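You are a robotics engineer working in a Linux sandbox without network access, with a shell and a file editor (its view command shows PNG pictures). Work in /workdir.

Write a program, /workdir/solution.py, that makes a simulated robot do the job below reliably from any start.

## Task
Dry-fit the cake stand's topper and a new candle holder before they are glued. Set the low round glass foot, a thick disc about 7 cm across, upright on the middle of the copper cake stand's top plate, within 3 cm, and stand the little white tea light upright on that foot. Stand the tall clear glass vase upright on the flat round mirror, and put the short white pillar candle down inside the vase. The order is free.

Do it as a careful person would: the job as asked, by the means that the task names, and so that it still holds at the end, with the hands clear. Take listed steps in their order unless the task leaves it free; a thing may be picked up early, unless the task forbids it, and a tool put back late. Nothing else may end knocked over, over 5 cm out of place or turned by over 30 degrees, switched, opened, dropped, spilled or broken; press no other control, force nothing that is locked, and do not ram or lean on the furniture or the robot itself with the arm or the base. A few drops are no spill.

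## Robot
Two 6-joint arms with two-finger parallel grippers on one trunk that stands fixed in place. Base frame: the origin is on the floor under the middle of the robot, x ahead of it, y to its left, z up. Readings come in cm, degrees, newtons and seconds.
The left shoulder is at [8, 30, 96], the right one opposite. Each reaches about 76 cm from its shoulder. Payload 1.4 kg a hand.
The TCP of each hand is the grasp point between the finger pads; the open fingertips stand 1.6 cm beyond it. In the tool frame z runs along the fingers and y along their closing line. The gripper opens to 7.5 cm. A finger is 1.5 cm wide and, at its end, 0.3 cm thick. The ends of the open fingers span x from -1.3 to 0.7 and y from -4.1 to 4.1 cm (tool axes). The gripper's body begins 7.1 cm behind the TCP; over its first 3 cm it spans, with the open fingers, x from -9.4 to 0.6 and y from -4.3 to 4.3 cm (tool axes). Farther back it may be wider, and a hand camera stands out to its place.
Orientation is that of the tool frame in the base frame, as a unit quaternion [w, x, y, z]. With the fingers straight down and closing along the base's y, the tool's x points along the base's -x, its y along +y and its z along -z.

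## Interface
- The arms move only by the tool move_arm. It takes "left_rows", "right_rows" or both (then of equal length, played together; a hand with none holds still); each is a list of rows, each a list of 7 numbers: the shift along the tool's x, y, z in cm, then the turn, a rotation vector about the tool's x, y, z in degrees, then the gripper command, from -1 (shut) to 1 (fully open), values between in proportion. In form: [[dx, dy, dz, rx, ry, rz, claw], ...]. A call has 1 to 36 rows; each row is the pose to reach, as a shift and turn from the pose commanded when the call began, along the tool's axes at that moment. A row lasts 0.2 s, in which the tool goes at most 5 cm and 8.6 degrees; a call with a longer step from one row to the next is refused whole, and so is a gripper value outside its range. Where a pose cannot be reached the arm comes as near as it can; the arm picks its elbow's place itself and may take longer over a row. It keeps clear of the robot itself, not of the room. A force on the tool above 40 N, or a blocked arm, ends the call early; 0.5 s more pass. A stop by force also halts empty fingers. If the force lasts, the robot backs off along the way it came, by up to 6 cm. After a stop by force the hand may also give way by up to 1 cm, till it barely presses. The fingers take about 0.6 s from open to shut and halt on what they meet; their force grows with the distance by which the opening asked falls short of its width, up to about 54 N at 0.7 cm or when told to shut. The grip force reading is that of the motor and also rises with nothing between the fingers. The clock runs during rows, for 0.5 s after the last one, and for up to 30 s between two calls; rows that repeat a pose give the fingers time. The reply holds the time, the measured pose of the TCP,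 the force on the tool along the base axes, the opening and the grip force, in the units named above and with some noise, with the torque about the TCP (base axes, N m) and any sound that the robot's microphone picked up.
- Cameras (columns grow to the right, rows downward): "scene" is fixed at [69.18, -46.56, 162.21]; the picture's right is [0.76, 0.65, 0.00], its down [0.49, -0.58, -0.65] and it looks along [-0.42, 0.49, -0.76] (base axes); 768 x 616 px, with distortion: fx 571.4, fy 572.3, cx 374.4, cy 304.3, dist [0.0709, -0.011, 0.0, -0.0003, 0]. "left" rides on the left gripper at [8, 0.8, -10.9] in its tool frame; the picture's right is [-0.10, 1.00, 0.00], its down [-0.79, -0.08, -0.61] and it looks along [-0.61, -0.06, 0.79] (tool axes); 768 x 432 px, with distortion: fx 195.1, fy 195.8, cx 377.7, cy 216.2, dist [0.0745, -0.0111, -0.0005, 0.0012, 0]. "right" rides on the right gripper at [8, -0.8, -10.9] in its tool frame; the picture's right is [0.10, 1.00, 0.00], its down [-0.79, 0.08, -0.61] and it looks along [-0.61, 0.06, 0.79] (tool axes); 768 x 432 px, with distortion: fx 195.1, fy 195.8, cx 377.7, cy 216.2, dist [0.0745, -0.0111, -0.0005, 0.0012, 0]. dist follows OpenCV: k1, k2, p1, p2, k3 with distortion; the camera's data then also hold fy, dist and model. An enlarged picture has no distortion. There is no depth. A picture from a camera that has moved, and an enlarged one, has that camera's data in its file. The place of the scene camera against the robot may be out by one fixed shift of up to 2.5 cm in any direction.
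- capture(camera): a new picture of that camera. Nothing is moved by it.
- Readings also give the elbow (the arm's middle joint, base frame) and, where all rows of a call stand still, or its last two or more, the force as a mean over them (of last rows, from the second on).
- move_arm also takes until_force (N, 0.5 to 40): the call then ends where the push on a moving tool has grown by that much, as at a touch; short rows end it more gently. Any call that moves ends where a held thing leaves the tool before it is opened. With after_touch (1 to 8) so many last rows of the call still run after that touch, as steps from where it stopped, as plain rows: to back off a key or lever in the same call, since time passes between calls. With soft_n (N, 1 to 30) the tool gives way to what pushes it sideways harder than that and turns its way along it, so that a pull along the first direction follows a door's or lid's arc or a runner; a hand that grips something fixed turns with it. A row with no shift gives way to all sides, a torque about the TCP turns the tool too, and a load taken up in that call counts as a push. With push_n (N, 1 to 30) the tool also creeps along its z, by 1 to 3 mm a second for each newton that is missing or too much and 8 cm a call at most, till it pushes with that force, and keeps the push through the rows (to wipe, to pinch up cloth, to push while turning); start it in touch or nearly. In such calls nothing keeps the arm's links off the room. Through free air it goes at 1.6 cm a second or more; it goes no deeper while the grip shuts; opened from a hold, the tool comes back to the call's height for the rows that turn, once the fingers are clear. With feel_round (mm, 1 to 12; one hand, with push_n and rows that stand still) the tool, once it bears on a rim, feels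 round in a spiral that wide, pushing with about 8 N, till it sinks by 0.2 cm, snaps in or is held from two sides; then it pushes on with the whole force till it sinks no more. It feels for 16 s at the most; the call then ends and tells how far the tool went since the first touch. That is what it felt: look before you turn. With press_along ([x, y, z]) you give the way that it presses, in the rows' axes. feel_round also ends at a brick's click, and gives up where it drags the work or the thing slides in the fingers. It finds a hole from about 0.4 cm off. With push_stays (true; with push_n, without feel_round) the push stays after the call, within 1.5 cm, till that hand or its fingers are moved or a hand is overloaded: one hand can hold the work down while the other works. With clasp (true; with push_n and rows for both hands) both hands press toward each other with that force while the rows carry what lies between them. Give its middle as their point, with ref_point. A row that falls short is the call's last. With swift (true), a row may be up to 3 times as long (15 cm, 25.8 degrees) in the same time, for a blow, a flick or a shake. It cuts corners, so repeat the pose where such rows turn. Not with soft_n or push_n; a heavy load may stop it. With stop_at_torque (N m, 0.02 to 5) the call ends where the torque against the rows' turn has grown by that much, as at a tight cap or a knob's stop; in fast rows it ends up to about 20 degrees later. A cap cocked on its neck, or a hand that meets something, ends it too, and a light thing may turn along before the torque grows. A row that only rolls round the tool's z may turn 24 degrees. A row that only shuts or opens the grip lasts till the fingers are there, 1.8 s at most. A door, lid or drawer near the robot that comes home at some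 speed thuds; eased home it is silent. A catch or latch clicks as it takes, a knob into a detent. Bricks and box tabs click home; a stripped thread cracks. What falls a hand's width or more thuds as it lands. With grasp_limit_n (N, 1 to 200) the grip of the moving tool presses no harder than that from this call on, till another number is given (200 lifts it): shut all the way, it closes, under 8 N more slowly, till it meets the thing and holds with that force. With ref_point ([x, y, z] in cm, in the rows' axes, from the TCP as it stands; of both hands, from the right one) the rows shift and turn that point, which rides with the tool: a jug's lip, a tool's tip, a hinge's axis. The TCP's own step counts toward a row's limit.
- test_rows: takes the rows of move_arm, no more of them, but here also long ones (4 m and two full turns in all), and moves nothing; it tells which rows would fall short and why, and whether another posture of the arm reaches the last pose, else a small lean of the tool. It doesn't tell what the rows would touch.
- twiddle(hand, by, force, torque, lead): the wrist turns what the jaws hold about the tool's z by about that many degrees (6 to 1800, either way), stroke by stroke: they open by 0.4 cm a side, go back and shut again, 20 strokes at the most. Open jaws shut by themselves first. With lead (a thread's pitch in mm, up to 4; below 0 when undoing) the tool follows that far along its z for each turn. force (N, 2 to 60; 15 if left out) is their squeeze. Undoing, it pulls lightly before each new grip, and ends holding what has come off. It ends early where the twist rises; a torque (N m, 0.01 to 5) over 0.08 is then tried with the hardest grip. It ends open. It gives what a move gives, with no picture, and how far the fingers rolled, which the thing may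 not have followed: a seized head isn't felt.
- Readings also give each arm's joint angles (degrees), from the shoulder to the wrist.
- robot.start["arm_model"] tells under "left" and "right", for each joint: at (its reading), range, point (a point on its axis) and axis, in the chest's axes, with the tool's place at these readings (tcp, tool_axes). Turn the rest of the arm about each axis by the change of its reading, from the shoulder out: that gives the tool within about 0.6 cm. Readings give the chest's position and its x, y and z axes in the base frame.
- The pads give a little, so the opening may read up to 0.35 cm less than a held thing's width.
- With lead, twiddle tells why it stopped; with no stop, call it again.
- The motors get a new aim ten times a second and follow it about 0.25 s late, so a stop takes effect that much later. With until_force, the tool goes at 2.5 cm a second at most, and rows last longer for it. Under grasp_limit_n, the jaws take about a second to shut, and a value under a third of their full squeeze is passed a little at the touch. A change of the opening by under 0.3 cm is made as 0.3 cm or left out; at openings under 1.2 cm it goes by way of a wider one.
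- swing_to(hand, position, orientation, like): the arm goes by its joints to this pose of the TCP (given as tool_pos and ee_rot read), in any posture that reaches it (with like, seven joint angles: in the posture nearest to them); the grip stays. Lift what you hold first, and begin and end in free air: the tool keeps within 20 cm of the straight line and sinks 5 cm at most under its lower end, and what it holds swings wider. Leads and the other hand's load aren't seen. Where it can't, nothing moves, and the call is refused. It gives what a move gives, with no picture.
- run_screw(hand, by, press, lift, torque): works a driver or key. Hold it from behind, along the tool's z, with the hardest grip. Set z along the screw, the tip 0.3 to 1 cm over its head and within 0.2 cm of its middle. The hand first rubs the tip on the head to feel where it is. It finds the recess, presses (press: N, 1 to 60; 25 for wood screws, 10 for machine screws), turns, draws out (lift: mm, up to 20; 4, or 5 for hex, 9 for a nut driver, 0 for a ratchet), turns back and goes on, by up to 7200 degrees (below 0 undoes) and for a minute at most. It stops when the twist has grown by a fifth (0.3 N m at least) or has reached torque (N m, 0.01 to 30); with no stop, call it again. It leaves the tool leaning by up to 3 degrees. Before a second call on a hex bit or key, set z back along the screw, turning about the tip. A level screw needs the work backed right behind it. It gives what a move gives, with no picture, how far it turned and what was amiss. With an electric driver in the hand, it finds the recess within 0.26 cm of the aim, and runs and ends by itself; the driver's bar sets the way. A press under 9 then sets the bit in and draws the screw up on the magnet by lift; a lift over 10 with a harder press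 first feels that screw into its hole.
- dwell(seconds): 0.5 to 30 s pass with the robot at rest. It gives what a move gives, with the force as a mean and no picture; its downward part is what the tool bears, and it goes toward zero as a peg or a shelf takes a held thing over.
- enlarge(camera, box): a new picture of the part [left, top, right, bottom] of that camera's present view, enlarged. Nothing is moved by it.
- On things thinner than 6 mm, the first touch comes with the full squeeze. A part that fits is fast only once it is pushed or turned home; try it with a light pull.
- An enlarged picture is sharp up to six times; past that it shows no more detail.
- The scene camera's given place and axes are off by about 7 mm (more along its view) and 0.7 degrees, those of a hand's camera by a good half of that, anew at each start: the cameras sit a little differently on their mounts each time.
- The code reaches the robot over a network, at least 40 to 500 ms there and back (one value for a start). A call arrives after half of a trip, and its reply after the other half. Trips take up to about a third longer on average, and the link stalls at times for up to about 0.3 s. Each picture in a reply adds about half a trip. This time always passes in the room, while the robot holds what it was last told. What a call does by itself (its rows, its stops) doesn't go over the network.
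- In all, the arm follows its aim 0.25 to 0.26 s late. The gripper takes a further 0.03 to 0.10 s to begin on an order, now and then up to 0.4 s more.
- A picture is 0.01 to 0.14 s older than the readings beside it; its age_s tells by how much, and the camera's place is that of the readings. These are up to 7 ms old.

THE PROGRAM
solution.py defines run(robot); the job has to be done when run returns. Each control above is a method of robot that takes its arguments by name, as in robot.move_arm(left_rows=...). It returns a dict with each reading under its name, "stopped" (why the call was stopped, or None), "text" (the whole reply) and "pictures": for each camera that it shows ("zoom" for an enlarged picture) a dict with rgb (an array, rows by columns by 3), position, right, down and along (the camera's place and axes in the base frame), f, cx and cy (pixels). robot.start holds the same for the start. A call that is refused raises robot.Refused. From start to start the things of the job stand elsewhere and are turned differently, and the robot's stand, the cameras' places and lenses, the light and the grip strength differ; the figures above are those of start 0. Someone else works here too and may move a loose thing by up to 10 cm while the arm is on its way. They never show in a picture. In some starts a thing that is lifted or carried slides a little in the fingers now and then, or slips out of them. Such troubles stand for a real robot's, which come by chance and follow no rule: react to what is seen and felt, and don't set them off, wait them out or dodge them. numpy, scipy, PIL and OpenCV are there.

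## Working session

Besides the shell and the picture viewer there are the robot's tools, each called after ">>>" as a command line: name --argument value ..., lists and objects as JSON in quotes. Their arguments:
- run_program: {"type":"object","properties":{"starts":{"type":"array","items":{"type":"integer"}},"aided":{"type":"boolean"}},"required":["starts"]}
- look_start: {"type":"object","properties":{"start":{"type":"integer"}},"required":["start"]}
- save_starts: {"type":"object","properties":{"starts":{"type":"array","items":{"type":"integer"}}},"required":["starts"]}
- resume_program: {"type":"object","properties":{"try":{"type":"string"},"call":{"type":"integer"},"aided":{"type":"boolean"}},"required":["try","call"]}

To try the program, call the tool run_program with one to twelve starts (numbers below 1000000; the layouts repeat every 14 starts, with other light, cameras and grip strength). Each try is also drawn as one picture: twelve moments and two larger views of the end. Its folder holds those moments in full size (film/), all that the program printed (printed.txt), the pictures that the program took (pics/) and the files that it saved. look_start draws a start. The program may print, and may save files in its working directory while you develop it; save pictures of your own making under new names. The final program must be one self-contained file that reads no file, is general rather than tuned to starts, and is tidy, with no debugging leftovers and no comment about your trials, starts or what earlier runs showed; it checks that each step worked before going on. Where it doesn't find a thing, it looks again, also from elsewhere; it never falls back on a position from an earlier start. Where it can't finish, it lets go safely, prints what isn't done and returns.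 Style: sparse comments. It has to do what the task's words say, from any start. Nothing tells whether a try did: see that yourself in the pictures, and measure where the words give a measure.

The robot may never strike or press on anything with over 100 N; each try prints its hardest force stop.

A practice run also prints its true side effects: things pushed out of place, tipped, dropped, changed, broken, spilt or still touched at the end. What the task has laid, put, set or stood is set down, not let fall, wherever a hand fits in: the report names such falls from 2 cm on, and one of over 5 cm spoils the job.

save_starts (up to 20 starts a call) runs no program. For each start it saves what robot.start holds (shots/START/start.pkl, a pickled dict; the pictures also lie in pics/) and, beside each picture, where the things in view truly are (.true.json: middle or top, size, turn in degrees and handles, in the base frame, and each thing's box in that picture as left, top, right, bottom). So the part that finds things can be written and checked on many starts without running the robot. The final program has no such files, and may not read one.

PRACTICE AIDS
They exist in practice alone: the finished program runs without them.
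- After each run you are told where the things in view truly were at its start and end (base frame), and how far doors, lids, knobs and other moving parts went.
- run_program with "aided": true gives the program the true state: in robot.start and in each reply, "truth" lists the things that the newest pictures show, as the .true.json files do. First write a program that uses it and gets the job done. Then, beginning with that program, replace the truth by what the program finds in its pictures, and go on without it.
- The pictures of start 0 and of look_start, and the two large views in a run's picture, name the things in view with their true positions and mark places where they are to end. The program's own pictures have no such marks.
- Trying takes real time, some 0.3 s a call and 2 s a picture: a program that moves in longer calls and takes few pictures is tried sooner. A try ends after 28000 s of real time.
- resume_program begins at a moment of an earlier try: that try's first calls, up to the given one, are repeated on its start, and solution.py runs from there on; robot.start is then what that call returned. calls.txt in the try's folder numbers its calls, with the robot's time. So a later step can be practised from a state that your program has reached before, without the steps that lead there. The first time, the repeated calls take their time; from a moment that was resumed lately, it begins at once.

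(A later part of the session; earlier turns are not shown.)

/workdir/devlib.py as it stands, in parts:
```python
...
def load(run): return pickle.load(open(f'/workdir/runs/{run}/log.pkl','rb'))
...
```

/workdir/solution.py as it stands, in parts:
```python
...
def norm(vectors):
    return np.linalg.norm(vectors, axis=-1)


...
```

```bash
cd /workdir && cat runs/015_start2/trace.txt | cut -c1-190
```

```text
[1]    fingers (0,) 0.0 43.0 moved [-0.   -0.03 -0.  ] 
[4]    fingers (7.5,) 7.48 0.0 moved [0.01 0.02 0.01] 
[4]    route right gaps 11.2 11.1 11.1
[11]    route right gaps 11.1 10.7 10.7
[18]    route right gaps 10.7 10.7 10.8
[25]    route right gaps 10.8 10.7 10.7
[32]    route right gaps 10.7 10.7 11.2
[40]    tie 266 [-3.17 -0.35 -0.  ]
[40]    tie 195 [-2.83 -0.52  0.06]
[40]    tie 186 [-2.89 -0.17  0.31]
[40]    tie 130 [-2.83 -0.56  0.08]
[40]   sight cake stand n 75 views 5 fit 0.14 [38.74 20.14 76.  ] each [0.16 0.11 0.08 0.   0.09] true [38.5 20.3 76. ] None
[41]    fingers (0,) 0.0 43.9 moved [0.01 0.02 0.  ] 
[44]    fingers (7.5,) 7.45 0.0 moved [-0.01  0.    0.  ] 
[44]    route left gaps 7.5 7.0 7.9
[51]    route left gaps 7.8 5.0 10.9
[58]    route left gaps 10.9 10.9 11.0
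[65]    route left gaps 11.0 0.7 0.7
[72]    route left gaps 0.6 0.6 11.2
[80]    tie 264 [ 0.01 -0.01  0.  ]
[80]    tie 197 [-0.01  0.03 -0.01]
[80]    tie 186 [ 0.06 -0.03  0.03]
[80]    tie 128 [-0.01  0.01 -0.  ]
[80]    tie 25 [ 0.59 -0.06  1.19]
[80]    tie 149 [-0.06 -0.8   0.4 ]
[80]    tie 103 [-0.08 -1.11  0.3 ]
[80]    tie 112 [-0.54 -1.47 -0.22]
[80]   sight cake stand n 75 views 9 fit 0.14 [39.79 19.7  76.  ] each [0.16 0.15 0.12 0.01 0.11 0.01 0.06 0.   0.03] true [38.5 20.3 76. ] None
[80]   sight candle holder n 75 views 9 fit 0.34 [65.47 27.01 76.  ] each [ 0.37  0.05  0.27  0.22  0.25  0.13  0.26 -0.04  0.16] true None None
[80]   sight candle holder n 75 views 9 fit 0.25 [66.18 35.87 76.  ] each [ 0.38 -0.    0.05  0.26  0.01  0.07  0.14  0.    0.  ] true None None
[80]   sight ribbon spool n 75 views 9 fit 0.40 [71.53 20.25 76.  ] each [0.32 0.09 0.33 0.29 0.33 0.21 0.33 0.18 0.3 ] true None None
[80]   sight cake stand n 75 views 9 fit 0.14 [39.79 19.7  76.  ] each [0.16 0.15 0.12 0.01 0.11 0.01 0.06 0.   0.03] true [38.5 20.3 76. ] None
[80]   sight mirror n 75 views 9 fit 0.64 [43.32 -7.43 76.  ] each [0.77 0.65 0.61 0.22 0.37 0.   0.41 0.67 0.54] true [42.4 -7.1 76. ] None
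[80]   sight vase n 75 views 9 fit 0.26 [ 47.83 -23.82  76.  ] each [0.21 0.22 0.09 0.18 0.15 0.   0.18 0.22 0.17] true [ 47.2 -23.5  76. ] 0
[80]   sight pillar candle n 75 views 9 fit 0.34 [64.88 -8.36 76.  ] each [ 0.49  0.27  0.22  0.29  0.21 -0.    0.33  0.3   0.14] true [64.3 -7.7 76. ] 0
[80]   sight glass foot n 75 views 9 fit 0.41 [55.35  6.32 76.  ] each [ 0.44  0.32  0.36  0.37  0.39 -0.    0.37  0.34  0.31] true [54.5   6.9  75.98] 0
[80]   sight tea light n 75 views 9 fit 0.35 [30.12 -4.03 76.  ] each [0.4  0.27 0.19 0.   0.29 0.   0.26 0.22 0.17] true [29.1 -3.8 76. ] 0
[80] MOVE glass foot left cost 0.9 pitch 20 head 10
[80]    route right gaps 11.2 11.2 11.2
[82]    fingers (6,) 5.95 0.0 moved [-0.07 -0.05 -0.06] 
[82]    route left gaps 11.2 2.4 2.4
[83]    settle err [-0.04 -0.02 -0.02] rot 0.2
[84]    tie 109 [ 0.47  0.88 -0.22]
[92]   sight vase n 5 views 2 fit 0.21 [ 47.72 -23.86  76.  ] each [0.   0.22] true [ 47.2 -23.5  76. ] 0
[92]   sight pillar candle n 5 views 2 fit 0.46 [64.95 -8.37 76.  ] each [0.23 0.53] true [64.3 -7.7 76. ] 0
[92]   sight glass foot n 7 views 2 fit 0.08 [52.83  9.05 76.  ] each [0.07 0.04] true [54.7  14.6  75.98] 0
[96]   sight glass foot n 5 views 2 fit 0.05 [56.84  8.32 76.  ] each [0.02 0.06] true [54.7  14.6  75.98] 0
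[96]   sight glass foot n 31 views 2 fit 0.47 [55.7  13.95 76.  ] each [0.39 0.49] true [54.7  14.6  75.98] 0
[96] MOVE glass foot left cost 8.8 pitch 20 head 60
[97]    fingers (6,) 5.95 0.2 moved [-0.03 -0.01 -0.05] 
[97]    route left gaps 3.1 1.1 1.1
[98]    settle err [-0.01  0.03 -0.42] rot 0.6
[99]    tie 82 [ 0.31  0.71 -0.33]
[107]   sight vase n 5 views 2 fit 0.21 [ 47.74 -23.85  76.  ] each [0.   0.22] true [ 47.2 -23.5  76. ] 0
[107]   sight pillar candle n 5 views 2 fit 0.50 [64.95 -8.4  76.  ] each [0.   0.55] true [64.3 -7.7 76. ] 0
[107]   sight glass foot n 7 views 2 fit 0.46 [55.65 13.94 76.  ] each [0.44 0.41] true [54.7  14.6  75.98] 0
[107]   close glass foot True [-0.11  0.09 -0.  ] 0.30
[108]    glide err [-0.12  0.14 -0.5 ] z 81.2 F [11.7, -4.7, -1.3]
[110]    settle err [ 0.13 -0.06 -0.05] rot 0.3
[111]    glide err [ 0.08  0.02 -0.06] z 79.4 F [1.4, 0.0, 0.7]
[111]    settle err [ 0.08  0.02 -0.06] rot 0.3
[112]    fingers (0, 200) 0.0 43.7 moved [ 0.13 -0.22  0.45] 
[112] TROUBLE the fingers do not hold the glass foot | None
cpu 41
```

```bash
cd /workdir && ls runs/015_start2 runs/015_start2/film; ls runs/015_start2/pics | tail -12; tail -8 runs/015_start2/calls.txt | cut -c1-250; python3 - <<'E'
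from devlib import *
log,notes=load('015_start2')
for i in (110,111,112):
    r=log[i][2]; print(i,r['left_tool_pos'],r['left_ee_rot'],r['left_grip_width'],[x for x in r.get('truth',[]) if x['name']=='glass foot'], r['text'][-300:])
E
```

```text
runs/015_start2:
calls.txt
film
film.png
log.pkl
pics
printed.txt
solution.py
trace.txt

runs/015_start2/film:
00_0s.png
01_10s.png
02_20s.png
03_31s.png
04_42s.png
05_52s.png
06_63s.png
07_75s.png
08_104s.png
09_114s.png
10_124s.png
11_137s.png
118_zoom.json
118_zoom.png
119_zoom.json
119_zoom.png
120_zoom.json
120_zoom.png
121_zoom.json
121_zoom.png
122_zoom.json
122_zoom.png
123_zoom.json
123_zoom.png
105 125.4 s enlarge
106 125.7 s enlarge
107 126.0 s enlarge
108 129.6 s move_arm
109 131.3 s move_arm
110 133.2 s move_arm
111 135.1 s move_arm
112 136.8 s move_arm
110 [53.91, 14.14, 81.63] [0.126, -0.49, 0.856, 0.11] 5.95 [{'name': 'glass foot', 'centre': [54.7, 14.6, 77.2], 'size': [7.2, 7.2, 2.4], 'yaw': -10.0, 'tilt': 0, 'foot_top_z': [76.0, 78.5]}] ght_grip_width: 7.48
right_grip_force: 0.1
right_joint angles: [-48.4, -8.8, 0.0, 91.4, 77.1, 91.7, 0.2]
right_elbow: [4.71, -28.48, 122.1]
left joints allow a turn about the tool's z of: [20.0, -30.0]
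chest position: [-0.0, 0.01, 96.0]
chest axes: [[1.0, 0.0, 0.0], [0.0, 1.0, 0.0], [0.0, 0.0, 1.0]]
111 [53.9, 14.2, 79.82] [0.126, -0.49, 0.855, 0.11] 5.95 [{'name': 'glass foot', 'centre': [54.7, 14.6, 77.2], 'size': [7.2, 7.2, 2.4], 'yaw': -10.0, 'tilt': 0, 'foot_top_z': [76.0, 78.5]}] ght_grip_width: 7.48
right_grip_force: 0.0
right_joint angles: [-48.4, -8.8, 0.0, 91.4, 77.1, 91.7, 0.2]
right_elbow: [4.71, -28.48, 122.1]
left joints allow a turn about the tool's z of: [20.0, -30.0]
chest position: [-0.0, 0.01, 96.0]
chest axes: [[1.0, 0.0, 0.0], [0.0, 1.0, 0.0], [0.0, 0.0, 1.0]]
112 [54.03, 13.98, 80.25] [0.128, -0.488, 0.857, 0.103] 0.0 [{'name': 'glass foot', 'centre': [55.4, 15.5, 77.2], 'size': [7.2, 7.2, 2.4], 'yaw': -12.0, 'tilt': 0, 'foot_top_z': [76.0, 78.5]}] ght_grip_width: 7.48
right_grip_force: 0.0
right_joint angles: [-48.4, -8.8, 0.0, 91.4, 77.1, 91.7, 0.2]
right_elbow: [4.71, -28.48, 122.1]
left joints allow a turn about the tool's z of: [20.0, -30.0]
chest position: [-0.0, 0.01, 96.0]
chest axes: [[1.0, 0.0, 0.0], [0.0, 1.0, 0.0], [0.0, 0.0, 1.0]]
```

View /workdir/runs/015_start2/film.png

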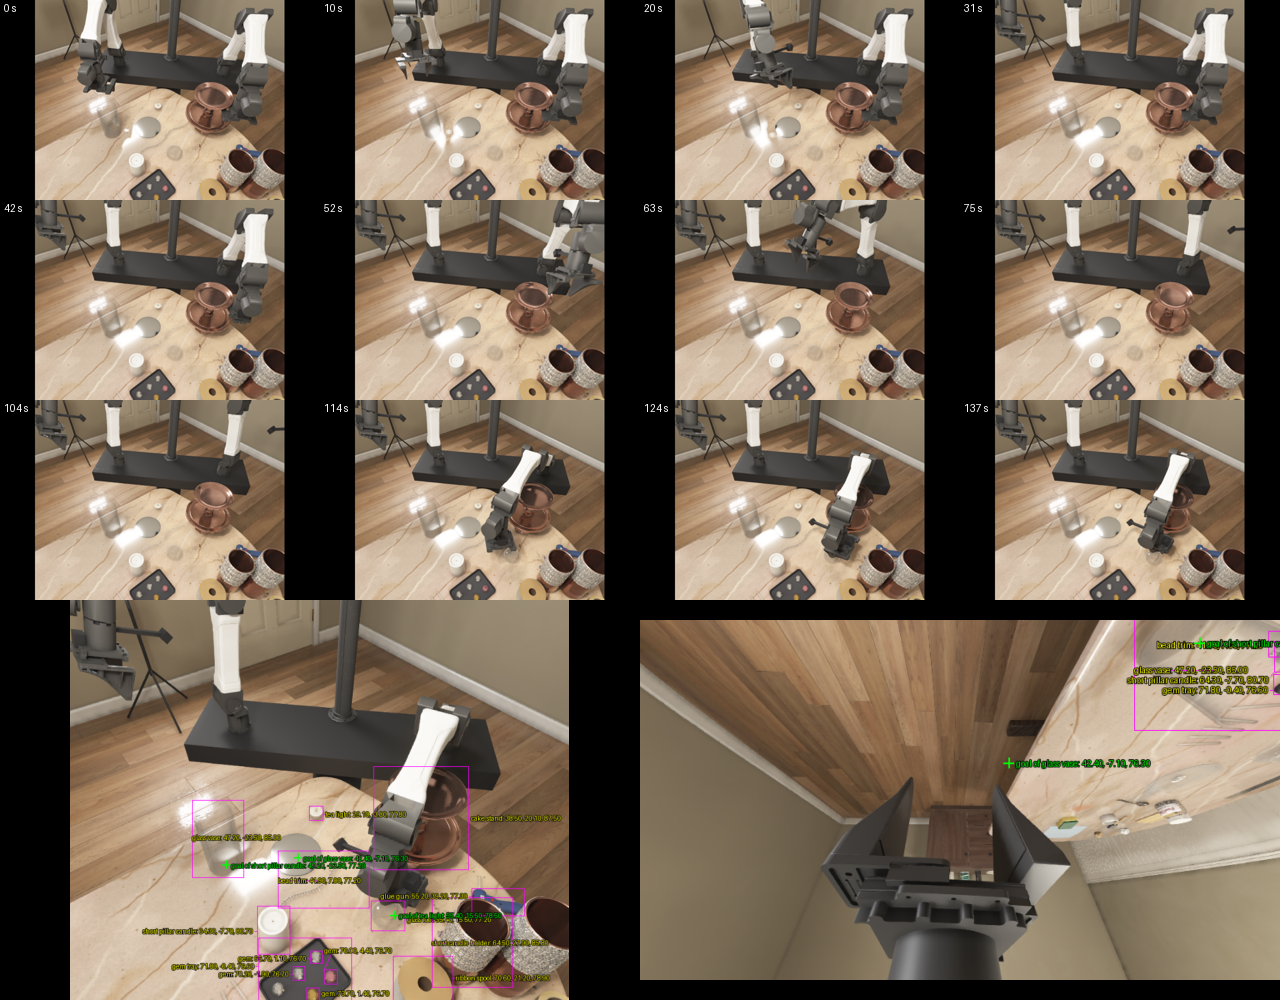

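```bash
cd /workdir && cat > dev/raw.py <<'E'
import numpy as np
from scipy.spatial.transform import Rotation
np.set_printoptions(linewidth=200, suppress=True, precision=2)
class Raw:
    def __init__(s,robot,hand,g): s.robot=robot; s.h=hand; s.r=robot.start; s.g=g; s.p0=np.array(s.r[hand+'_tool_pos'])
    @property
    def R(s): return Rotation.from_quat(np.roll(s.r[s.h+'_ee_rot'],-1)).as_matrix()
    def go(s,d=(0,0,0),g=None,n=None,name='glass foot',**k):
        """d: forward, along the closing line, up"""
        if g is not None: s.g=g
        y=s.R[:,1]; f=np.cross(y,[0,0,1]); w=s.R.T@(d[0]*f+d[1]*y+d[2]*np.array([0,0,1.])); n=n or max(2,int(np.linalg.norm(w))+1)
        s.r=s.robot.move_arm(**{s.h+'_rows':[[*(w*(i+1)/n),0,0,0,s.g] for i in range(n)]},**k); r=s.r
        print(d,'g',s.g,np.array(r[s.h+'_tool_pos'])-s.p0,'w',r[s.h+'_grip_width'],r[s.h+'_grip_force'],'F',r[s.h+'_wrist_force'],[(x['centre'],x['tilt']) for x in r.get('truth',[]) if x['name']==name],r['stopped'] or '')
    def zoom(s,box=(230,150,530,350)): s.robot.enlarge(camera=s.h,box=list(box))
E
cat dev/raw.py - > solution.py <<'E'
def run(robot):
    a=Raw(robot,'left',0.6); a.zoom()
    for i in range(6): a.go((0,0,-.3))
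    a.zoom()
    a.go(g=-1,grasp_limit_n=200); a.zoom(); a.go((0,0,3)); a.go((0,0,2)); a.zoom()
E
```

```text
(no output)
```

>>> resume_program --try "015_start2" --call 111 --aided true

```text
start 2: the program ran to its end; ended at 147 s after 13 calls; force stops 0; side effects: none; picture: runs/016_start2/film.png
truly, at the start (base frame, cm): glass foot middle [54.5, 6.9, 77.2], turned -6.0 degrees; cake stand's top plate top [38.5, 20.3, 97.6], turned -46.0 degrees; tea light middle [29.1, -3.8, 77.8], turned 120.0 degrees; glass foot's top top [54.5, 6.9, 78.5], turned -6.0 degrees; glass vase middle [47.2, -23.5, 85.0], turned 8.0 degrees; round mirror top [42.4, -7.1, 76.3], turned -45.0 degrees; short pillar candle middle [64.3, -7.7, 80.7], turned -53.0 degrees; cake stand middle [38.5, 20.1, 87.5], turned -46.0 degrees; loaded glue stick middle [46.7, 35.7, 77.6], slid to 0.0 (shut 0.0, open 9.6); glue gun switch middle [50.2, 37.4, 79.0], slid to 0.6 (shut 0.0, open 0.6); glue gun middle [55.2, 39.2, 77.3], turned -9.0 degrees; glue gun trigger middle [53.2, 38.8, 77.3], turned to -0.0 degrees (shut 0.0, open 17.0); wire stand middle [59.3, 35.8, 77.4], turned to -0.0 degrees (shut 0.0, open 75.0); short candle holder middle [64.5, 27.9, 85.8], turned -25.0 degrees; bead trim middle [41.9, 7.0, 77.2]; tall candle holder middle [65.1, 36.9, 87.8], turned -5.0 degrees
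truly, at the end (base frame, cm): glass foot middle [55.4, 15.2, 77.2], turned -6.0 degrees; cake stand's top plate top [38.5, 20.3, 97.6], turned -46.0 degrees; tea light middle [29.1, -3.8, 77.8], turned 120.0 degrees; glass foot's top top [55.4, 15.2, 78.5], turned -6.0 degrees; glass vase middle [47.2, -23.5, 85.0], turned 8.0 degrees; round mirror top [42.4, -7.1, 76.3], turned -45.0 degrees; short pillar candle middle [64.3, -7.7, 80.7], turned -53.0 degrees; bead trim middle [41.9, 7.0, 77.2]; short candle holder middle [64.5, 27.9, 85.8], turned -25.0 degrees; ribbon spool middle [70.6, 21.2, 78.9], turned -45.0 degrees; cake stand middle [38.5, 20.1, 87.5], turned -46.0 degrees; gem middle [66.7, 1.1, 76.7], turned -123.0 degrees; gem middle [70.0, 4.4, 76.7], turned -122.0 degrees; gem middle [70.2, -1.9, 76.7], turned -81.0 degrees; wire stand middle [59.3, 35.8, 77.4], turned to -0.0 degrees (shut 0.0, open 75.0); gem tray middle [71.8, -0.4, 76.6], turned -45.0 degrees
truly, parts that move: loaded glue stick slides from 0 (shut) to 96 (open) mm: 0 at the start, 0 to 0 on the way, 0 at the end; glue gun switch slides from 0 (shut) to 6 (open) mm: 6 at the start, 6 to 6 on the way, 6 at the end; glue gun trigger turns from 0 (shut) to 17 (open) degrees: -0 at the start, -0 to -0 on the way, -0 at the end; wire stand turns from 0 (shut) to 75 (open) degrees: -0 at the start, -0 to -0 on the way, -0 at the end
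(0, 0, -0.3) g 0.6 [-0.02  0.   -0.41] w 5.95 0.1 F [4.2, -2.0, 0.0] [([54.7, 14.6, 77.2], 0)] 
(0, 0, -0.3) g 0.6 [ 0.    0.   -0.43] w 5.95 0.1 F [-3.5, 1.7, 2.0] [([54.7, 14.6, 77.2], 0)] 
(0, 0, -0.3) g 0.6 [ 0.03 -0.03 -0.47] w 5.95 0.0 F [-5.0, 1.9, 1.2] [([54.7, 14.6, 77.2], 0)] 
(0, 0, -0.3) g 0.6 [ 0.17 -0.09 -0.63] w 5.95 0.7 F [6.4, -2.5, 3.5] [([54.7, 14.6, 77.2], 0)] 
(0, 0, -0.3) g 0.6 [ 0.19 -0.05 -0.68] w 5.96 0.4 F [6.9, -1.9, 5.7] [([54.7, 14.6, 77.2], 0)] 
(0, 0, -0.3) g 0.6 [ 0.17 -0.04 -0.7 ] w 5.96 0.5 F [6.2, -2.5, 5.6] [([54.7, 14.6, 77.2], 0)] 
(0, 0, 0) g -1 [ 0.5  -0.14 -0.12] w 4.05 57.3 F [-3.5, 2.6, 5.3] [([55.3, 14.9, 77.2], 0)] 
(0, 0, 3) g -1 [ 0.14 -0.31  0.63] w 0.0 27.6 F [2.8, -1.5, 0.6] [([55.4, 15.2, 77.2], 0)] stopped in row 3 (left hand): the held thing left the tool; the commanded pose is now the measured one
(0, 0, 2) g -1 [-0.09 -0.27  2.15] w 0.0 28.4 F [-3.2, 2.1, -2.0] [([55.4, 15.2, 77.2], 0)]
```

```bash
cd /workdir && cat dev/raw.py - > solution.py <<'E'
def run(robot):
    a=Raw(robot,'left',0.6); a.go((.7,0,0)); a.zoom()
    a.go((0,0,-.5)); a.go((0,0,-.5))
    a.zoom()
    a.go(g=-1,grasp_limit_n=12); a.go(); a.zoom(); a.go((0,0,3)); a.go((0,0,2)); a.zoom(); a.go(grasp_limit_n=25); a.go();  a.go(grasp_limit_n=200); a.go()
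E
```

```text
(no output)
```

>>> resume_program --try "015_start2" --call 111 --aided true

```text
start 2: the program ran to its end; ended at 149 s after 15 calls; force stops 0; side effects: vase foot is still touched; picture: runs/017_start2/film.png
truly, at the start (base frame, cm): glass foot middle [54.5, 6.9, 77.2], turned -6.0 degrees; cake stand's top plate top [38.5, 20.3, 97.6], turned -46.0 degrees; tea light middle [29.1, -3.8, 77.8], turned 120.0 degrees; glass foot's top top [54.5, 6.9, 78.5], turned -6.0 degrees; glass vase middle [47.2, -23.5, 85.0], turned 8.0 degrees; round mirror top [42.4, -7.1, 76.3], turned -45.0 degrees; short pillar candle middle [64.3, -7.7, 80.7], turned -53.0 degrees; cake stand middle [38.5, 20.1, 87.5], turned -46.0 degrees; loaded glue stick middle [46.7, 35.7, 77.6], slid to 0.0 (shut 0.0, open 9.6); glue gun switch middle [50.2, 37.4, 79.0], slid to 0.6 (shut 0.0, open 0.6); glue gun middle [55.2, 39.2, 77.3], turned -9.0 degrees; glue gun trigger middle [53.2, 38.8, 77.3], turned to -0.0 degrees (shut 0.0, open 17.0); wire stand middle [59.3, 35.8, 77.4], turned to -0.0 degrees (shut 0.0, open 75.0); short candle holder middle [64.5, 27.9, 85.8], turned -25.0 degrees; bead trim middle [41.9, 7.0, 77.2]; tall candle holder middle [65.1, 36.9, 87.8], turned -5.0 degrees
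truly, at the end (base frame, cm): glass foot middle [55.1, 14.8, 81.9], turned -10.0 degrees; tea light middle [29.1, -3.8, 77.8], turned 120.0 degrees; glass foot's top top [55.1, 14.8, 83.1], turned -10.0 degrees; glass vase middle [47.2, -23.5, 85.0], turned 8.0 degrees; round mirror top [42.4, -7.1, 76.3], turned -45.0 degrees; short pillar candle middle [64.3, -7.7, 80.7], turned -53.0 degrees; short candle holder middle [64.5, 27.9, 85.8], turned -25.0 degrees; bead trim middle [41.9, 7.0, 77.2]; cake stand middle [38.5, 20.1, 87.5], turned -46.0 degrees; ribbon spool middle [70.6, 21.2, 78.9], turned -45.0 degrees; gem middle [66.7, 1.1, 76.7], turned -123.0 degrees; gem middle [70.0, 4.4, 76.7], turned -122.0 degrees; glue gun middle [55.2, 39.2, 77.3], turned -9.0 degrees; loaded glue stick middle [46.7, 35.7, 77.6], slid to 0.0 (shut 0.0, open 9.6); gem middle [70.2, -1.9, 76.7], turned -81.0 degrees; glue gun switch middle [50.2, 37.4, 79.0], slid to 0.6 (shut 0.0, open 0.6)
truly, parts that move: loaded glue stick slides from 0 (shut) to 96 (open) mm: 0 at the start, 0 to 0 on the way, 0 at the end; glue gun switch slides from 0 (shut) to 6 (open) mm: 6 at the start, 6 to 6 on the way, 6 at the end; glue gun trigger turns from 0 (shut) to 17 (open) degrees: -0 at the start, -0 to -0 on the way, -0 at the end; wire stand turns from 0 (shut) to 75 (open) degrees: -0 at the start, -0 to -0 on the way, -0 at the end
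(0.7, 0, 0) g 0.6 [ 0.12  0.49 -0.05] w 5.95 0.1 F [-4.3, 1.6, 0.0] [([54.7, 14.6, 77.2], 0)] 
(0, 0, -0.5) g 0.6 [ 0.32  0.44 -0.27] w 5.95 0.1 F [-1.7, 0.1, 0.5] [([54.7, 14.6, 77.2], 0)] 
(0, 0, -0.5) g 0.6 [ 0.41  0.43 -0.52] w 5.95 0.1 F [-2.9, 0.3, 2.3] [([54.7, 14.6, 77.2], 0)] 
(0, 0, 0) g -1 [0.42 0.38 0.08] w 4.23 14.3 F [-1.8, -0.2, 2.0] [([54.8, 14.6, 77.2], 0)] stopped in row 1 (left hand): the held thing left the tool; the commanded pose is now the measured one
(0, 0, 0) g -1 [0.42 0.31 0.13] w 4.2 12.5 F [-0.4, -0.2, 0.1] [([54.8, 14.6, 77.2], 0)] 
(0, 0, 3) g -1 [-0.04  0.43  2.08] w 4.19 11.8 F [-1.5, 1.3, -2.8] [([54.4, 14.8, 79.0], 2)] 
(0, 0, 2) g -1 [0.27 0.29 5.1 ] w 4.19 11.9 F [-12.3, 4.1, -2.4] [([55.1, 14.8, 81.9], 1)] 
(0, 0, 0) g -1 [0.3  0.31 5.11] w 4.14 21.0 F [-3.1, 0.1, -1.0] [([55.1, 14.8, 81.9], 2)] 
(0, 0, 0) g -1 [0.3  0.32 5.1 ] w 4.14 20.9 F [-2.1, 0.4, -1.0] [([55.1, 14.8, 81.9], 2)] 
(0, 0, 0) g -1 [0.27 0.29 5.1 ] w 4.12 55.5 F [-6.5, 2.9, -1.6] [([55.1, 14.8, 81.9], 2)] 
(0, 0, 0) g -1 [0.27 0.29 5.1 ] w 4.12 55.1 F [-6.8, 2.2, -1.0] [([55.1, 14.8, 81.9], 2)]
```

```bash
cd /workdir && for r in 004_start4 005_start4 006_start4 007_start2 008_start2 008_start8 009_start11; do echo == $r; grep -i -c foot runs/$r/printed.txt; done; grep -h -i "foot" runs/00[4-9]*/printed.txt | cut -c1-210 | head -50
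```

```text
== 004_start4
22
== 005_start4
2
== 006_start4
2
== 007_start2
8
== 008_start2
0
== 008_start8
0
== 009_start11
0
{'name': 'short pillar candle', 'centre': [53.3, -3.5, 80.7], 'size': [5.8, 5.8, 9.4], 'yaw': -127.0, 'tilt': 1, 'foot_top_z': [76.0, 85.5]}
{'name': 'short pillar candle', 'centre': [52.5, -3.9, 83.5], 'size': [5.8, 5.8, 9.4], 'yaw': -127.0, 'tilt': 2, 'foot_top_z': [78.7, 88.4]}
{'name': 'short pillar candle', 'centre': [49.1, -29.5, 99.4], 'size': [5.8, 5.8, 9.4], 'yaw': -156.0, 'tilt': 1, 'foot_top_z': [94.6, 104.2]}
{'name': 'short pillar candle', 'centre': [49.8, -29.4, 99.3], 'size': [5.8, 5.8, 9.4], 'yaw': -156.0, 'tilt': 2, 'foot_top_z': [94.5, 104.1]}
{'name': 'short pillar candle', 'centre': [49.8, -29.4, 99.4], 'size': [5.8, 5.8, 9.4], 'yaw': -156.0, 'tilt': 2, 'foot_top_z': [94.5, 104.2]}
{'name': 'short pillar candle', 'centre': [49.9, -29.4, 97.9], 'size': [5.8, 5.8, 9.4], 'yaw': -156.0, 'tilt': 3, 'foot_top_z': [93.0, 102.8]} {'name': 'glass vase', 'centre': [49.8, -29.3, 85.0], 'size': [8.2,
{'name': 'short pillar candle', 'centre': [49.8, -29.4, 96.4], 'size': [5.8, 5.8, 9.4], 'yaw': -156.0, 'tilt': 3, 'foot_top_z': [91.5, 101.3]} {'name': 'glass vase', 'centre': [49.8, -29.3, 85.0], 'size': [8.2,
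{'name': 'short pillar candle', 'centre': [49.8, -29.4, 95.6], 'size': [5.8, 5.8, 9.4], 'yaw': -156.0, 'tilt': 3, 'foot_top_z': [90.7, 100.5]} {'name': 'glass vase', 'centre': [49.8, -29.3, 85.0], 'size': [8.2,
{'name': 'short pillar candle', 'centre': [49.8, -29.4, 94.4], 'size': [5.8, 5.8, 9.4], 'yaw': -156.0, 'tilt': 3, 'foot_top_z': [89.5, 99.3]} {'name': 'glass vase', 'centre': [49.8, -29.3, 85.0], 'size': [8.2, 
{'name': 'short pillar candle', 'centre': [49.9, -29.4, 93.6], 'size': [5.8, 5.8, 9.4], 'yaw': -156.0, 'tilt': 3, 'foot_top_z': [88.7, 98.4]} {'name': 'glass vase', 'centre': [49.8, -29.3, 85.0], 'size': [8.2, 
{'name': 'short pillar candle', 'centre': [49.8, -29.4, 92.6], 'size': [5.8, 5.8, 9.4], 'yaw': -156.0, 'tilt': 3, 'foot_top_z': [87.7, 97.4]} {'name': 'glass vase', 'centre': [49.8, -29.3, 85.0], 'size': [8.2, 
{'name': 'short pillar candle', 'centre': [49.8, -29.3, 91.6], 'size': [5.8, 5.8, 9.4], 'yaw': -156.0, 'tilt': 3, 'foot_top_z': [86.7, 96.5]} {'name': 'glass vase', 'centre': [49.8, -29.3, 85.0], 'size': [8.2, 
{'name': 'short pillar candle', 'centre': [49.7, -29.3, 90.5], 'size': [5.8, 5.8, 9.4], 'yaw': -156.0, 'tilt': 3, 'foot_top_z': [85.6, 95.4]} {'name': 'glass vase', 'centre': [49.8, -29.3, 85.0], 'size': [8.2, 
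{'name': 'short pillar candle', 'centre': [49.7, -29.3, 89.5], 'size': [5.8, 5.8, 9.4], 'yaw': -156.0, 'tilt': 3, 'foot_top_z': [84.6, 94.4]} {'name': 'glass vase', 'centre': [49.8, -29.3, 85.0], 'size': [8.2, 
{'name': 'short pillar candle', 'centre': [49.6, -29.3, 88.5], 'size': [5.8, 5.8, 9.4], 'yaw': -156.0, 'tilt': 3, 'foot_top_z': [83.6, 93.4]} {'name': 'glass vase', 'centre': [49.8, -29.3, 85.0], 'size': [8.2, 
{'name': 'short pillar candle', 'centre': [49.6, -29.3, 87.7], 'size': [5.8, 5.8, 9.4], 'yaw': -156.0, 'tilt': 3, 'foot_top_z': [82.8, 92.6]} {'name': 'glass vase', 'centre': [49.8, -29.3, 85.0], 'size': [8.2, 
{'name': 'short pillar candle', 'centre': [49.9, -29.3, 87.5], 'size': [5.8, 5.8, 9.4], 'yaw': -156.0, 'tilt': 2, 'foot_top_z': [82.7, 92.4]} {'name': 'glass vase', 'centre': [49.8, -29.3, 85.0], 'size': [8.2, 
{'name': 'short pillar candle', 'centre': [50.4, -29.3, 87.5], 'size': [5.8, 5.8, 9.4], 'yaw': -156.0, 'tilt': 0, 'foot_top_z': [82.8, 92.2]} {'name': 'glass vase', 'centre': [50.0, -29.3, 85.1], 'size': [8.2, 
{'name': 'short pillar candle', 'centre': [50.2, -29.3, 87.4], 'size': [5.8, 5.8, 9.4], 'yaw': -156.0, 'tilt': 0, 'foot_top_z': [82.6, 92.1]} {'name': 'glass vase', 'centre': [49.9, -29.3, 85.0], 'size': [8.2, 
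{'name': 'short pillar candle', 'centre': [50.2, -29.3, 87.3], 'size': [5.8, 5.8, 9.4], 'yaw': -156.0, 'tilt': 1, 'foot_top_z': [82.6, 92.1]} {'name': 'glass vase', 'centre': [49.9, -29.3, 85.0], 'size': [8.2, 
{'name': 'short pillar candle', 'centre': [50.5, -29.3, 87.4], 'size': [5.8, 5.8, 9.4], 'yaw': -156.0, 'tilt': 3, 'foot_top_z': [82.5, 92.3]} {'name': 'glass vase', 'centre': [49.9, -29.2, 85.0], 'size': [8.2, 
{'name': 'short pillar candle', 'centre': [50.4, -29.2, 87.4], 'size': [5.8, 5.8, 9.4], 'yaw': -157.0, 'tilt': 3, 'foot_top_z': [82.5, 92.3]} {'name': 'glass vase', 'centre': [49.9, -29.2, 85.0], 'size': [8.2, 
{'name': 'short pillar candle', 'centre': [49.1, -29.1, 81.6], 'size': [5.8, 5.8, 9.4], 'yaw': -154.0, 'tilt': 0, 'foot_top_z': [76.9, 86.3]} {'name': 'glass vase', 'centre': [49.7, -29.3, 85.0], 'size': [8.2, 
{'name': 'short pillar candle', 'centre': [49.1, -29.1, 81.6], 'size': [5.8, 5.8, 9.4], 'yaw': -154.0, 'tilt': 0, 'foot_top_z': [76.9, 86.3]} {'name': 'glass vase', 'centre': [49.7, -29.3, 85.0], 'size': [8.2, 
{'name': 'short pillar candle', 'centre': [53.2, -3.5, 80.7], 'size': [5.8, 5.8, 9.4], 'yaw': -127.0, 'tilt': 0, 'foot_top_z': [76.0, 85.4]}
{'name': 'short pillar candle', 'centre': [53.1, -3.5, 80.7], 'size': [5.8, 5.8, 9.4], 'yaw': -127.0, 'tilt': 0, 'foot_top_z': [76.0, 85.4]}
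[55.04, 7.2, 80.32] {'name': 'glass foot', 'centre': [54.7, 6.6, 77.3], 'size': [7.2, 7.2, 2.4], 'yaw': -7.0, 'tilt': 1, 'foot_top_z': [76.0, 78.6]}
{'name': 'glass foot', 'centre': [54.0, 5.9, 77.2], 'size': [7.2, 7.2, 2.4], 'yaw': -5.0, 'tilt': 0, 'foot_top_z': [76.0, 78.5]}
[54.88, 6.86, 80.23] {'name': 'glass foot', 'centre': [54.5, 6.2, 77.3], 'size': [7.2, 7.2, 2.4], 'yaw': -5.0, 'tilt': 1, 'foot_top_z': [76.0, 78.6]}
{'name': 'glass foot', 'centre': [53.6, 5.5, 77.3], 'size': [7.2, 7.2, 2.4], 'yaw': -5.0, 'tilt': 1, 'foot_top_z': [76.0, 78.6]}
[54.41, 6.31, 78.94] {'name': 'glass foot', 'centre': [54.4, 5.9, 77.2], 'size': [7.2, 7.2, 2.4], 'yaw': -5.0, 'tilt': 0, 'foot_top_z': [76.0, 78.5]}
{'name': 'glass foot', 'centre': [53.8, 5.5, 77.2], 'size': [7.2, 7.2, 2.4], 'yaw': -5.0, 'tilt': 0, 'foot_top_z': [76.0, 78.5]}
[54.62, 6.23, 78.67] {'name': 'glass foot', 'centre': [54.4, 5.7, 77.2], 'size': [7.2, 7.2, 2.4], 'yaw': -6.0, 'tilt': 0, 'foot_top_z': [76.0, 78.5]}
{'name': 'glass foot', 'centre': [53.7, 5.2, 77.2], 'size': [7.2, 7.2, 2.4], 'yaw': -6.0, 'tilt': 0, 'foot_top_z': [76.0, 78.5]}
```

```bash
cd /workdir && cat dev/raw.py - > solution.py <<'E'
def run(robot):
    a=Raw(robot,'left',0.6); a.go((.7,0,0)); a.go((0,0,-.3)); a.go(g=-1,grasp_limit_n=8); a.go(g=.3); a.go((0,0,1.5))
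    for w in (3,4.6,5.0,5.4,5.8,6.2,6.6,7.0,7.5):
        print('W',w); d=2.4+max(0,w-4)*.5
        a.go(g=w/3.75-1); a.go((0,0,-d),n=6); 
        if w<7.4: a.go((0,0,d),n=3)
    a.zoom(); a.go((0,0,-.8)); a.go(g=-1,grasp_limit_n=20); a.go(); a.go((0,0,4)); a.go(grasp_limit_n=200)
E
sed -i 's/^        print(d,/        if d[2]<=0 or s.g==-1: print(d,/' solution.py
```

```text
(no output)
```

>>> resume_program --try "015_start2" --call 111 --aided true

```text
start 2: the program ran to its end; ended at 188 s after 37 calls; force stops 0; side effects: vase foot is still touched; picture: runs/018_start2/film.png
truly, at the start (base frame, cm): glass foot middle [54.5, 6.9, 77.2], turned -6.0 degrees; cake stand's top plate top [38.5, 20.3, 97.6], turned -46.0 degrees; tea light middle [29.1, -3.8, 77.8], turned 120.0 degrees; glass foot's top top [54.5, 6.9, 78.5], turned -6.0 degrees; glass vase middle [47.2, -23.5, 85.0], turned 8.0 degrees; round mirror top [42.4, -7.1, 76.3], turned -45.0 degrees; short pillar candle middle [64.3, -7.7, 80.7], turned -53.0 degrees; cake stand middle [38.5, 20.1, 87.5], turned -46.0 degrees; loaded glue stick middle [46.7, 35.7, 77.6], slid to 0.0 (shut 0.0, open 9.6); glue gun switch middle [50.2, 37.4, 79.0], slid to 0.6 (shut 0.0, open 0.6); glue gun middle [55.2, 39.2, 77.3], turned -9.0 degrees; glue gun trigger middle [53.2, 38.8, 77.3], turned to -0.0 degrees (shut 0.0, open 17.0); wire stand middle [59.3, 35.8, 77.4], turned to -0.0 degrees (shut 0.0, open 75.0); short candle holder middle [64.5, 27.9, 85.8], turned -25.0 degrees; bead trim middle [41.9, 7.0, 77.2]; tall candle holder middle [65.1, 36.9, 87.8], turned -5.0 degrees
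truly, at the end (base frame, cm): glass foot middle [54.5, 14.7, 77.8], turned -9.0 degrees; tea light middle [29.1, -3.8, 77.8], turned 120.0 degrees; glass foot's top top [54.5, 14.7, 79.0], turned -9.0 degrees; glass vase middle [47.2, -23.5, 85.0], turned 8.0 degrees; round mirror top [42.4, -7.1, 76.3], turned -45.0 degrees; short pillar candle middle [64.3, -7.7, 80.7], turned -53.0 degrees; bead trim middle [41.9, 7.0, 77.2]; ribbon spool middle [70.6, 21.2, 78.9], turned -45.0 degrees; short candle holder middle [64.5, 27.9, 85.8], turned -25.0 degrees; gem middle [66.7, 1.1, 76.7], turned -123.0 degrees; gem middle [70.0, 4.4, 76.7], turned -122.0 degrees; cake stand middle [38.5, 20.1, 87.5], turned -46.0 degrees; glue gun middle [55.2, 39.2, 77.3], turned -9.0 degrees; loaded glue stick middle [46.7, 35.7, 77.6], slid to 0.0 (shut 0.0, open 9.6); glue gun switch middle [50.2, 37.4, 79.0], slid to 0.6 (shut 0.0, open 0.6); gem middle [70.2, -1.9, 76.7], turned -81.0 degrees
truly, parts that move: loaded glue stick slides from 0 (shut) to 96 (open) mm: 0 at the start, 0 to 0 on the way, 0 at the end; glue gun switch slides from 0 (shut) to 6 (open) mm: 6 at the start, 6 to 6 on the way, 6 at the end; glue gun trigger turns from 0 (shut) to 17 (open) degrees: -0 at the start, -0 to -0 on the way, -0 at the end; wire stand turns from 0 (shut) to 75 (open) degrees: -0 at the start, -0 to -0 on the way, -0 at the end
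2, -0.9, 2.4] [([54.8, 14.6, 77.2], 0)] 
W 3
(0, 0, 0) g -0.19999999999999996 [0.23 0.57 0.69] w 3.01 0.2 F [2.8, -0.6, -0.3] [([54.3, 14.9, 77.2], 0)] 
(0, 0, -2.4) g -0.19999999999999996 [0.3  0.67 0.41] w 3.0 0.0 F [7.0, -2.8, 7.6] [([54.3, 14.9, 77.2], 0)] 
W 4.6
(0, 0, 0) g 0.22666666666666657 [0.21 0.62 0.97] w 4.61 0.1 F [-6.7, 1.2, -0.5] [([54.3, 14.9, 77.2], 0)] 
(0, 0, -2.6999999999999997) g 0.22666666666666657 [0.42 0.56 0.38] w 4.62 0.6 F [8.0, -3.5, 9.3] [([54.3, 14.9, 77.2], 0)] 
W 5.0
(0, 0, 0) g 0.33333333333333326 [0.28 0.6  1.27] w 5.01 0.0 F [-4.6, 1.3, 0.0] [([54.3, 14.9, 77.2], 0)] 
(0, 0, -2.9) g 0.33333333333333326 [ 0.26  0.78 -0.16] w 5.03 0.2 F [6.2, -2.6, 7.1] [([54.3, 14.9, 77.2], 0)] 
W 5.4
(0, 0, 0) g 0.44000000000000017 [0.35 0.62 1.15] w 5.4 0.1 F [-7.1, 3.2, -0.1] [([54.3, 14.9, 77.2], 0)] 
(0, 0, -3.1) g 0.44000000000000017 [ 0.21  0.75 -0.4 ] w 5.43 1.0 F [4.5, -0.8, 7.7] [([54.3, 14.9, 77.2], 0)] 
W 5.8
(0, 0, 0) g 0.5466666666666666 [0.13 0.76 0.54] w 5.81 0.1 F [-4.3, 0.6, -1.0] [([54.3, 14.9, 77.2], 0)] 
(0, 0, -3.3) g 0.5466666666666666 [ 0.21  0.82 -0.56] w 5.82 0.9 F [7.2, -2.9, 6.1] [([54.3, 14.9, 77.2], 0)] 
W 6.2
(0, 0, 0) g 0.6533333333333333 [0.4  0.63 1.11] w 6.22 0.1 F [-7.8, 2.7, -0.5] [([54.3, 14.9, 77.2], 0)] 
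(0, 0, -3.5) g 0.6533333333333333 [ 0.29  0.85 -0.69] w 6.23 0.7 F [7.2, -4.4, 6.6] [([54.3, 14.9, 77.2], 0)] 
W 6.6
(0, 0, 0) g 0.76 [0.23 0.79 0.75] w 6.61 0.1 F [-1.7, 1.2, -0.1] [([54.3, 14.9, 77.2], 0)] 
(0, 0, -3.6999999999999997) g 0.76 [ 0.29  0.84 -1.1 ] w 6.66 2.9 F [4.4, -1.5, 5.4] [([54.4, 14.9, 77.2], 0)] 
W 7.0
(0, 0, 0) g 0.8666666666666667 [ 0.31  0.85 -1.05] w 7.06 0.1 F [-0.6, -0.6, 0.1] [([54.4, 14.9, 77.2], 0)] 
(0, 0, -3.9) g 0.8666666666666667 [ 0.4   0.89 -1.91] w 7.07 5.4 F [0.5, -0.6, 10.2] [([54.4, 14.9, 77.2], 0)] 
W 7.5
(0, 0, 0) g 1.0 [ 0.19  0.95 -1.12] w 7.5 0.1 F [-4.6, 2.8, -0.8] [([53.9, 15.0, 77.2], 0)] 
(0, 0, -4.15) g 1.0 [ 0.26  0.97 -2.07] w 7.46 0.0 F [4.6, -2.9, 11.6] [([54.1, 14.9, 77.2], 0)] 
(0, 0, -0.8) g 1.0 [ 0.26  0.97 -2.11] w 7.46 0.0 F [-0.3, -0.5, 11.9] [([54.1, 14.9, 77.2], 0)] 
(0, 0, 0) g -1 [ 0.37  0.91 -2.14] w 7.04 16.6 F [-6.3, 2.1, 10.4] [([54.3, 14.8, 77.2], 0)] 
(0, 0, 0) g -1 [ 0.37  0.91 -2.15] w 7.04 16.7 F [-6.9, 2.1, 10.6] [([54.3, 14.8, 77.2], 0)] 
(0, 0, 4) g -1 [ 0.45  0.85 -1.37] w 7.04 16.0 F [-2.0, 1.8, -0.1] [([54.5, 14.7, 77.8], 0)] 
(0, 0, 0) g -1 [ 0.44  0.82 -1.42] w 6.99 55.7 F [-8.2, 4.0, 0.2] [([54.5, 14.7, 77.8], 0)]
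```

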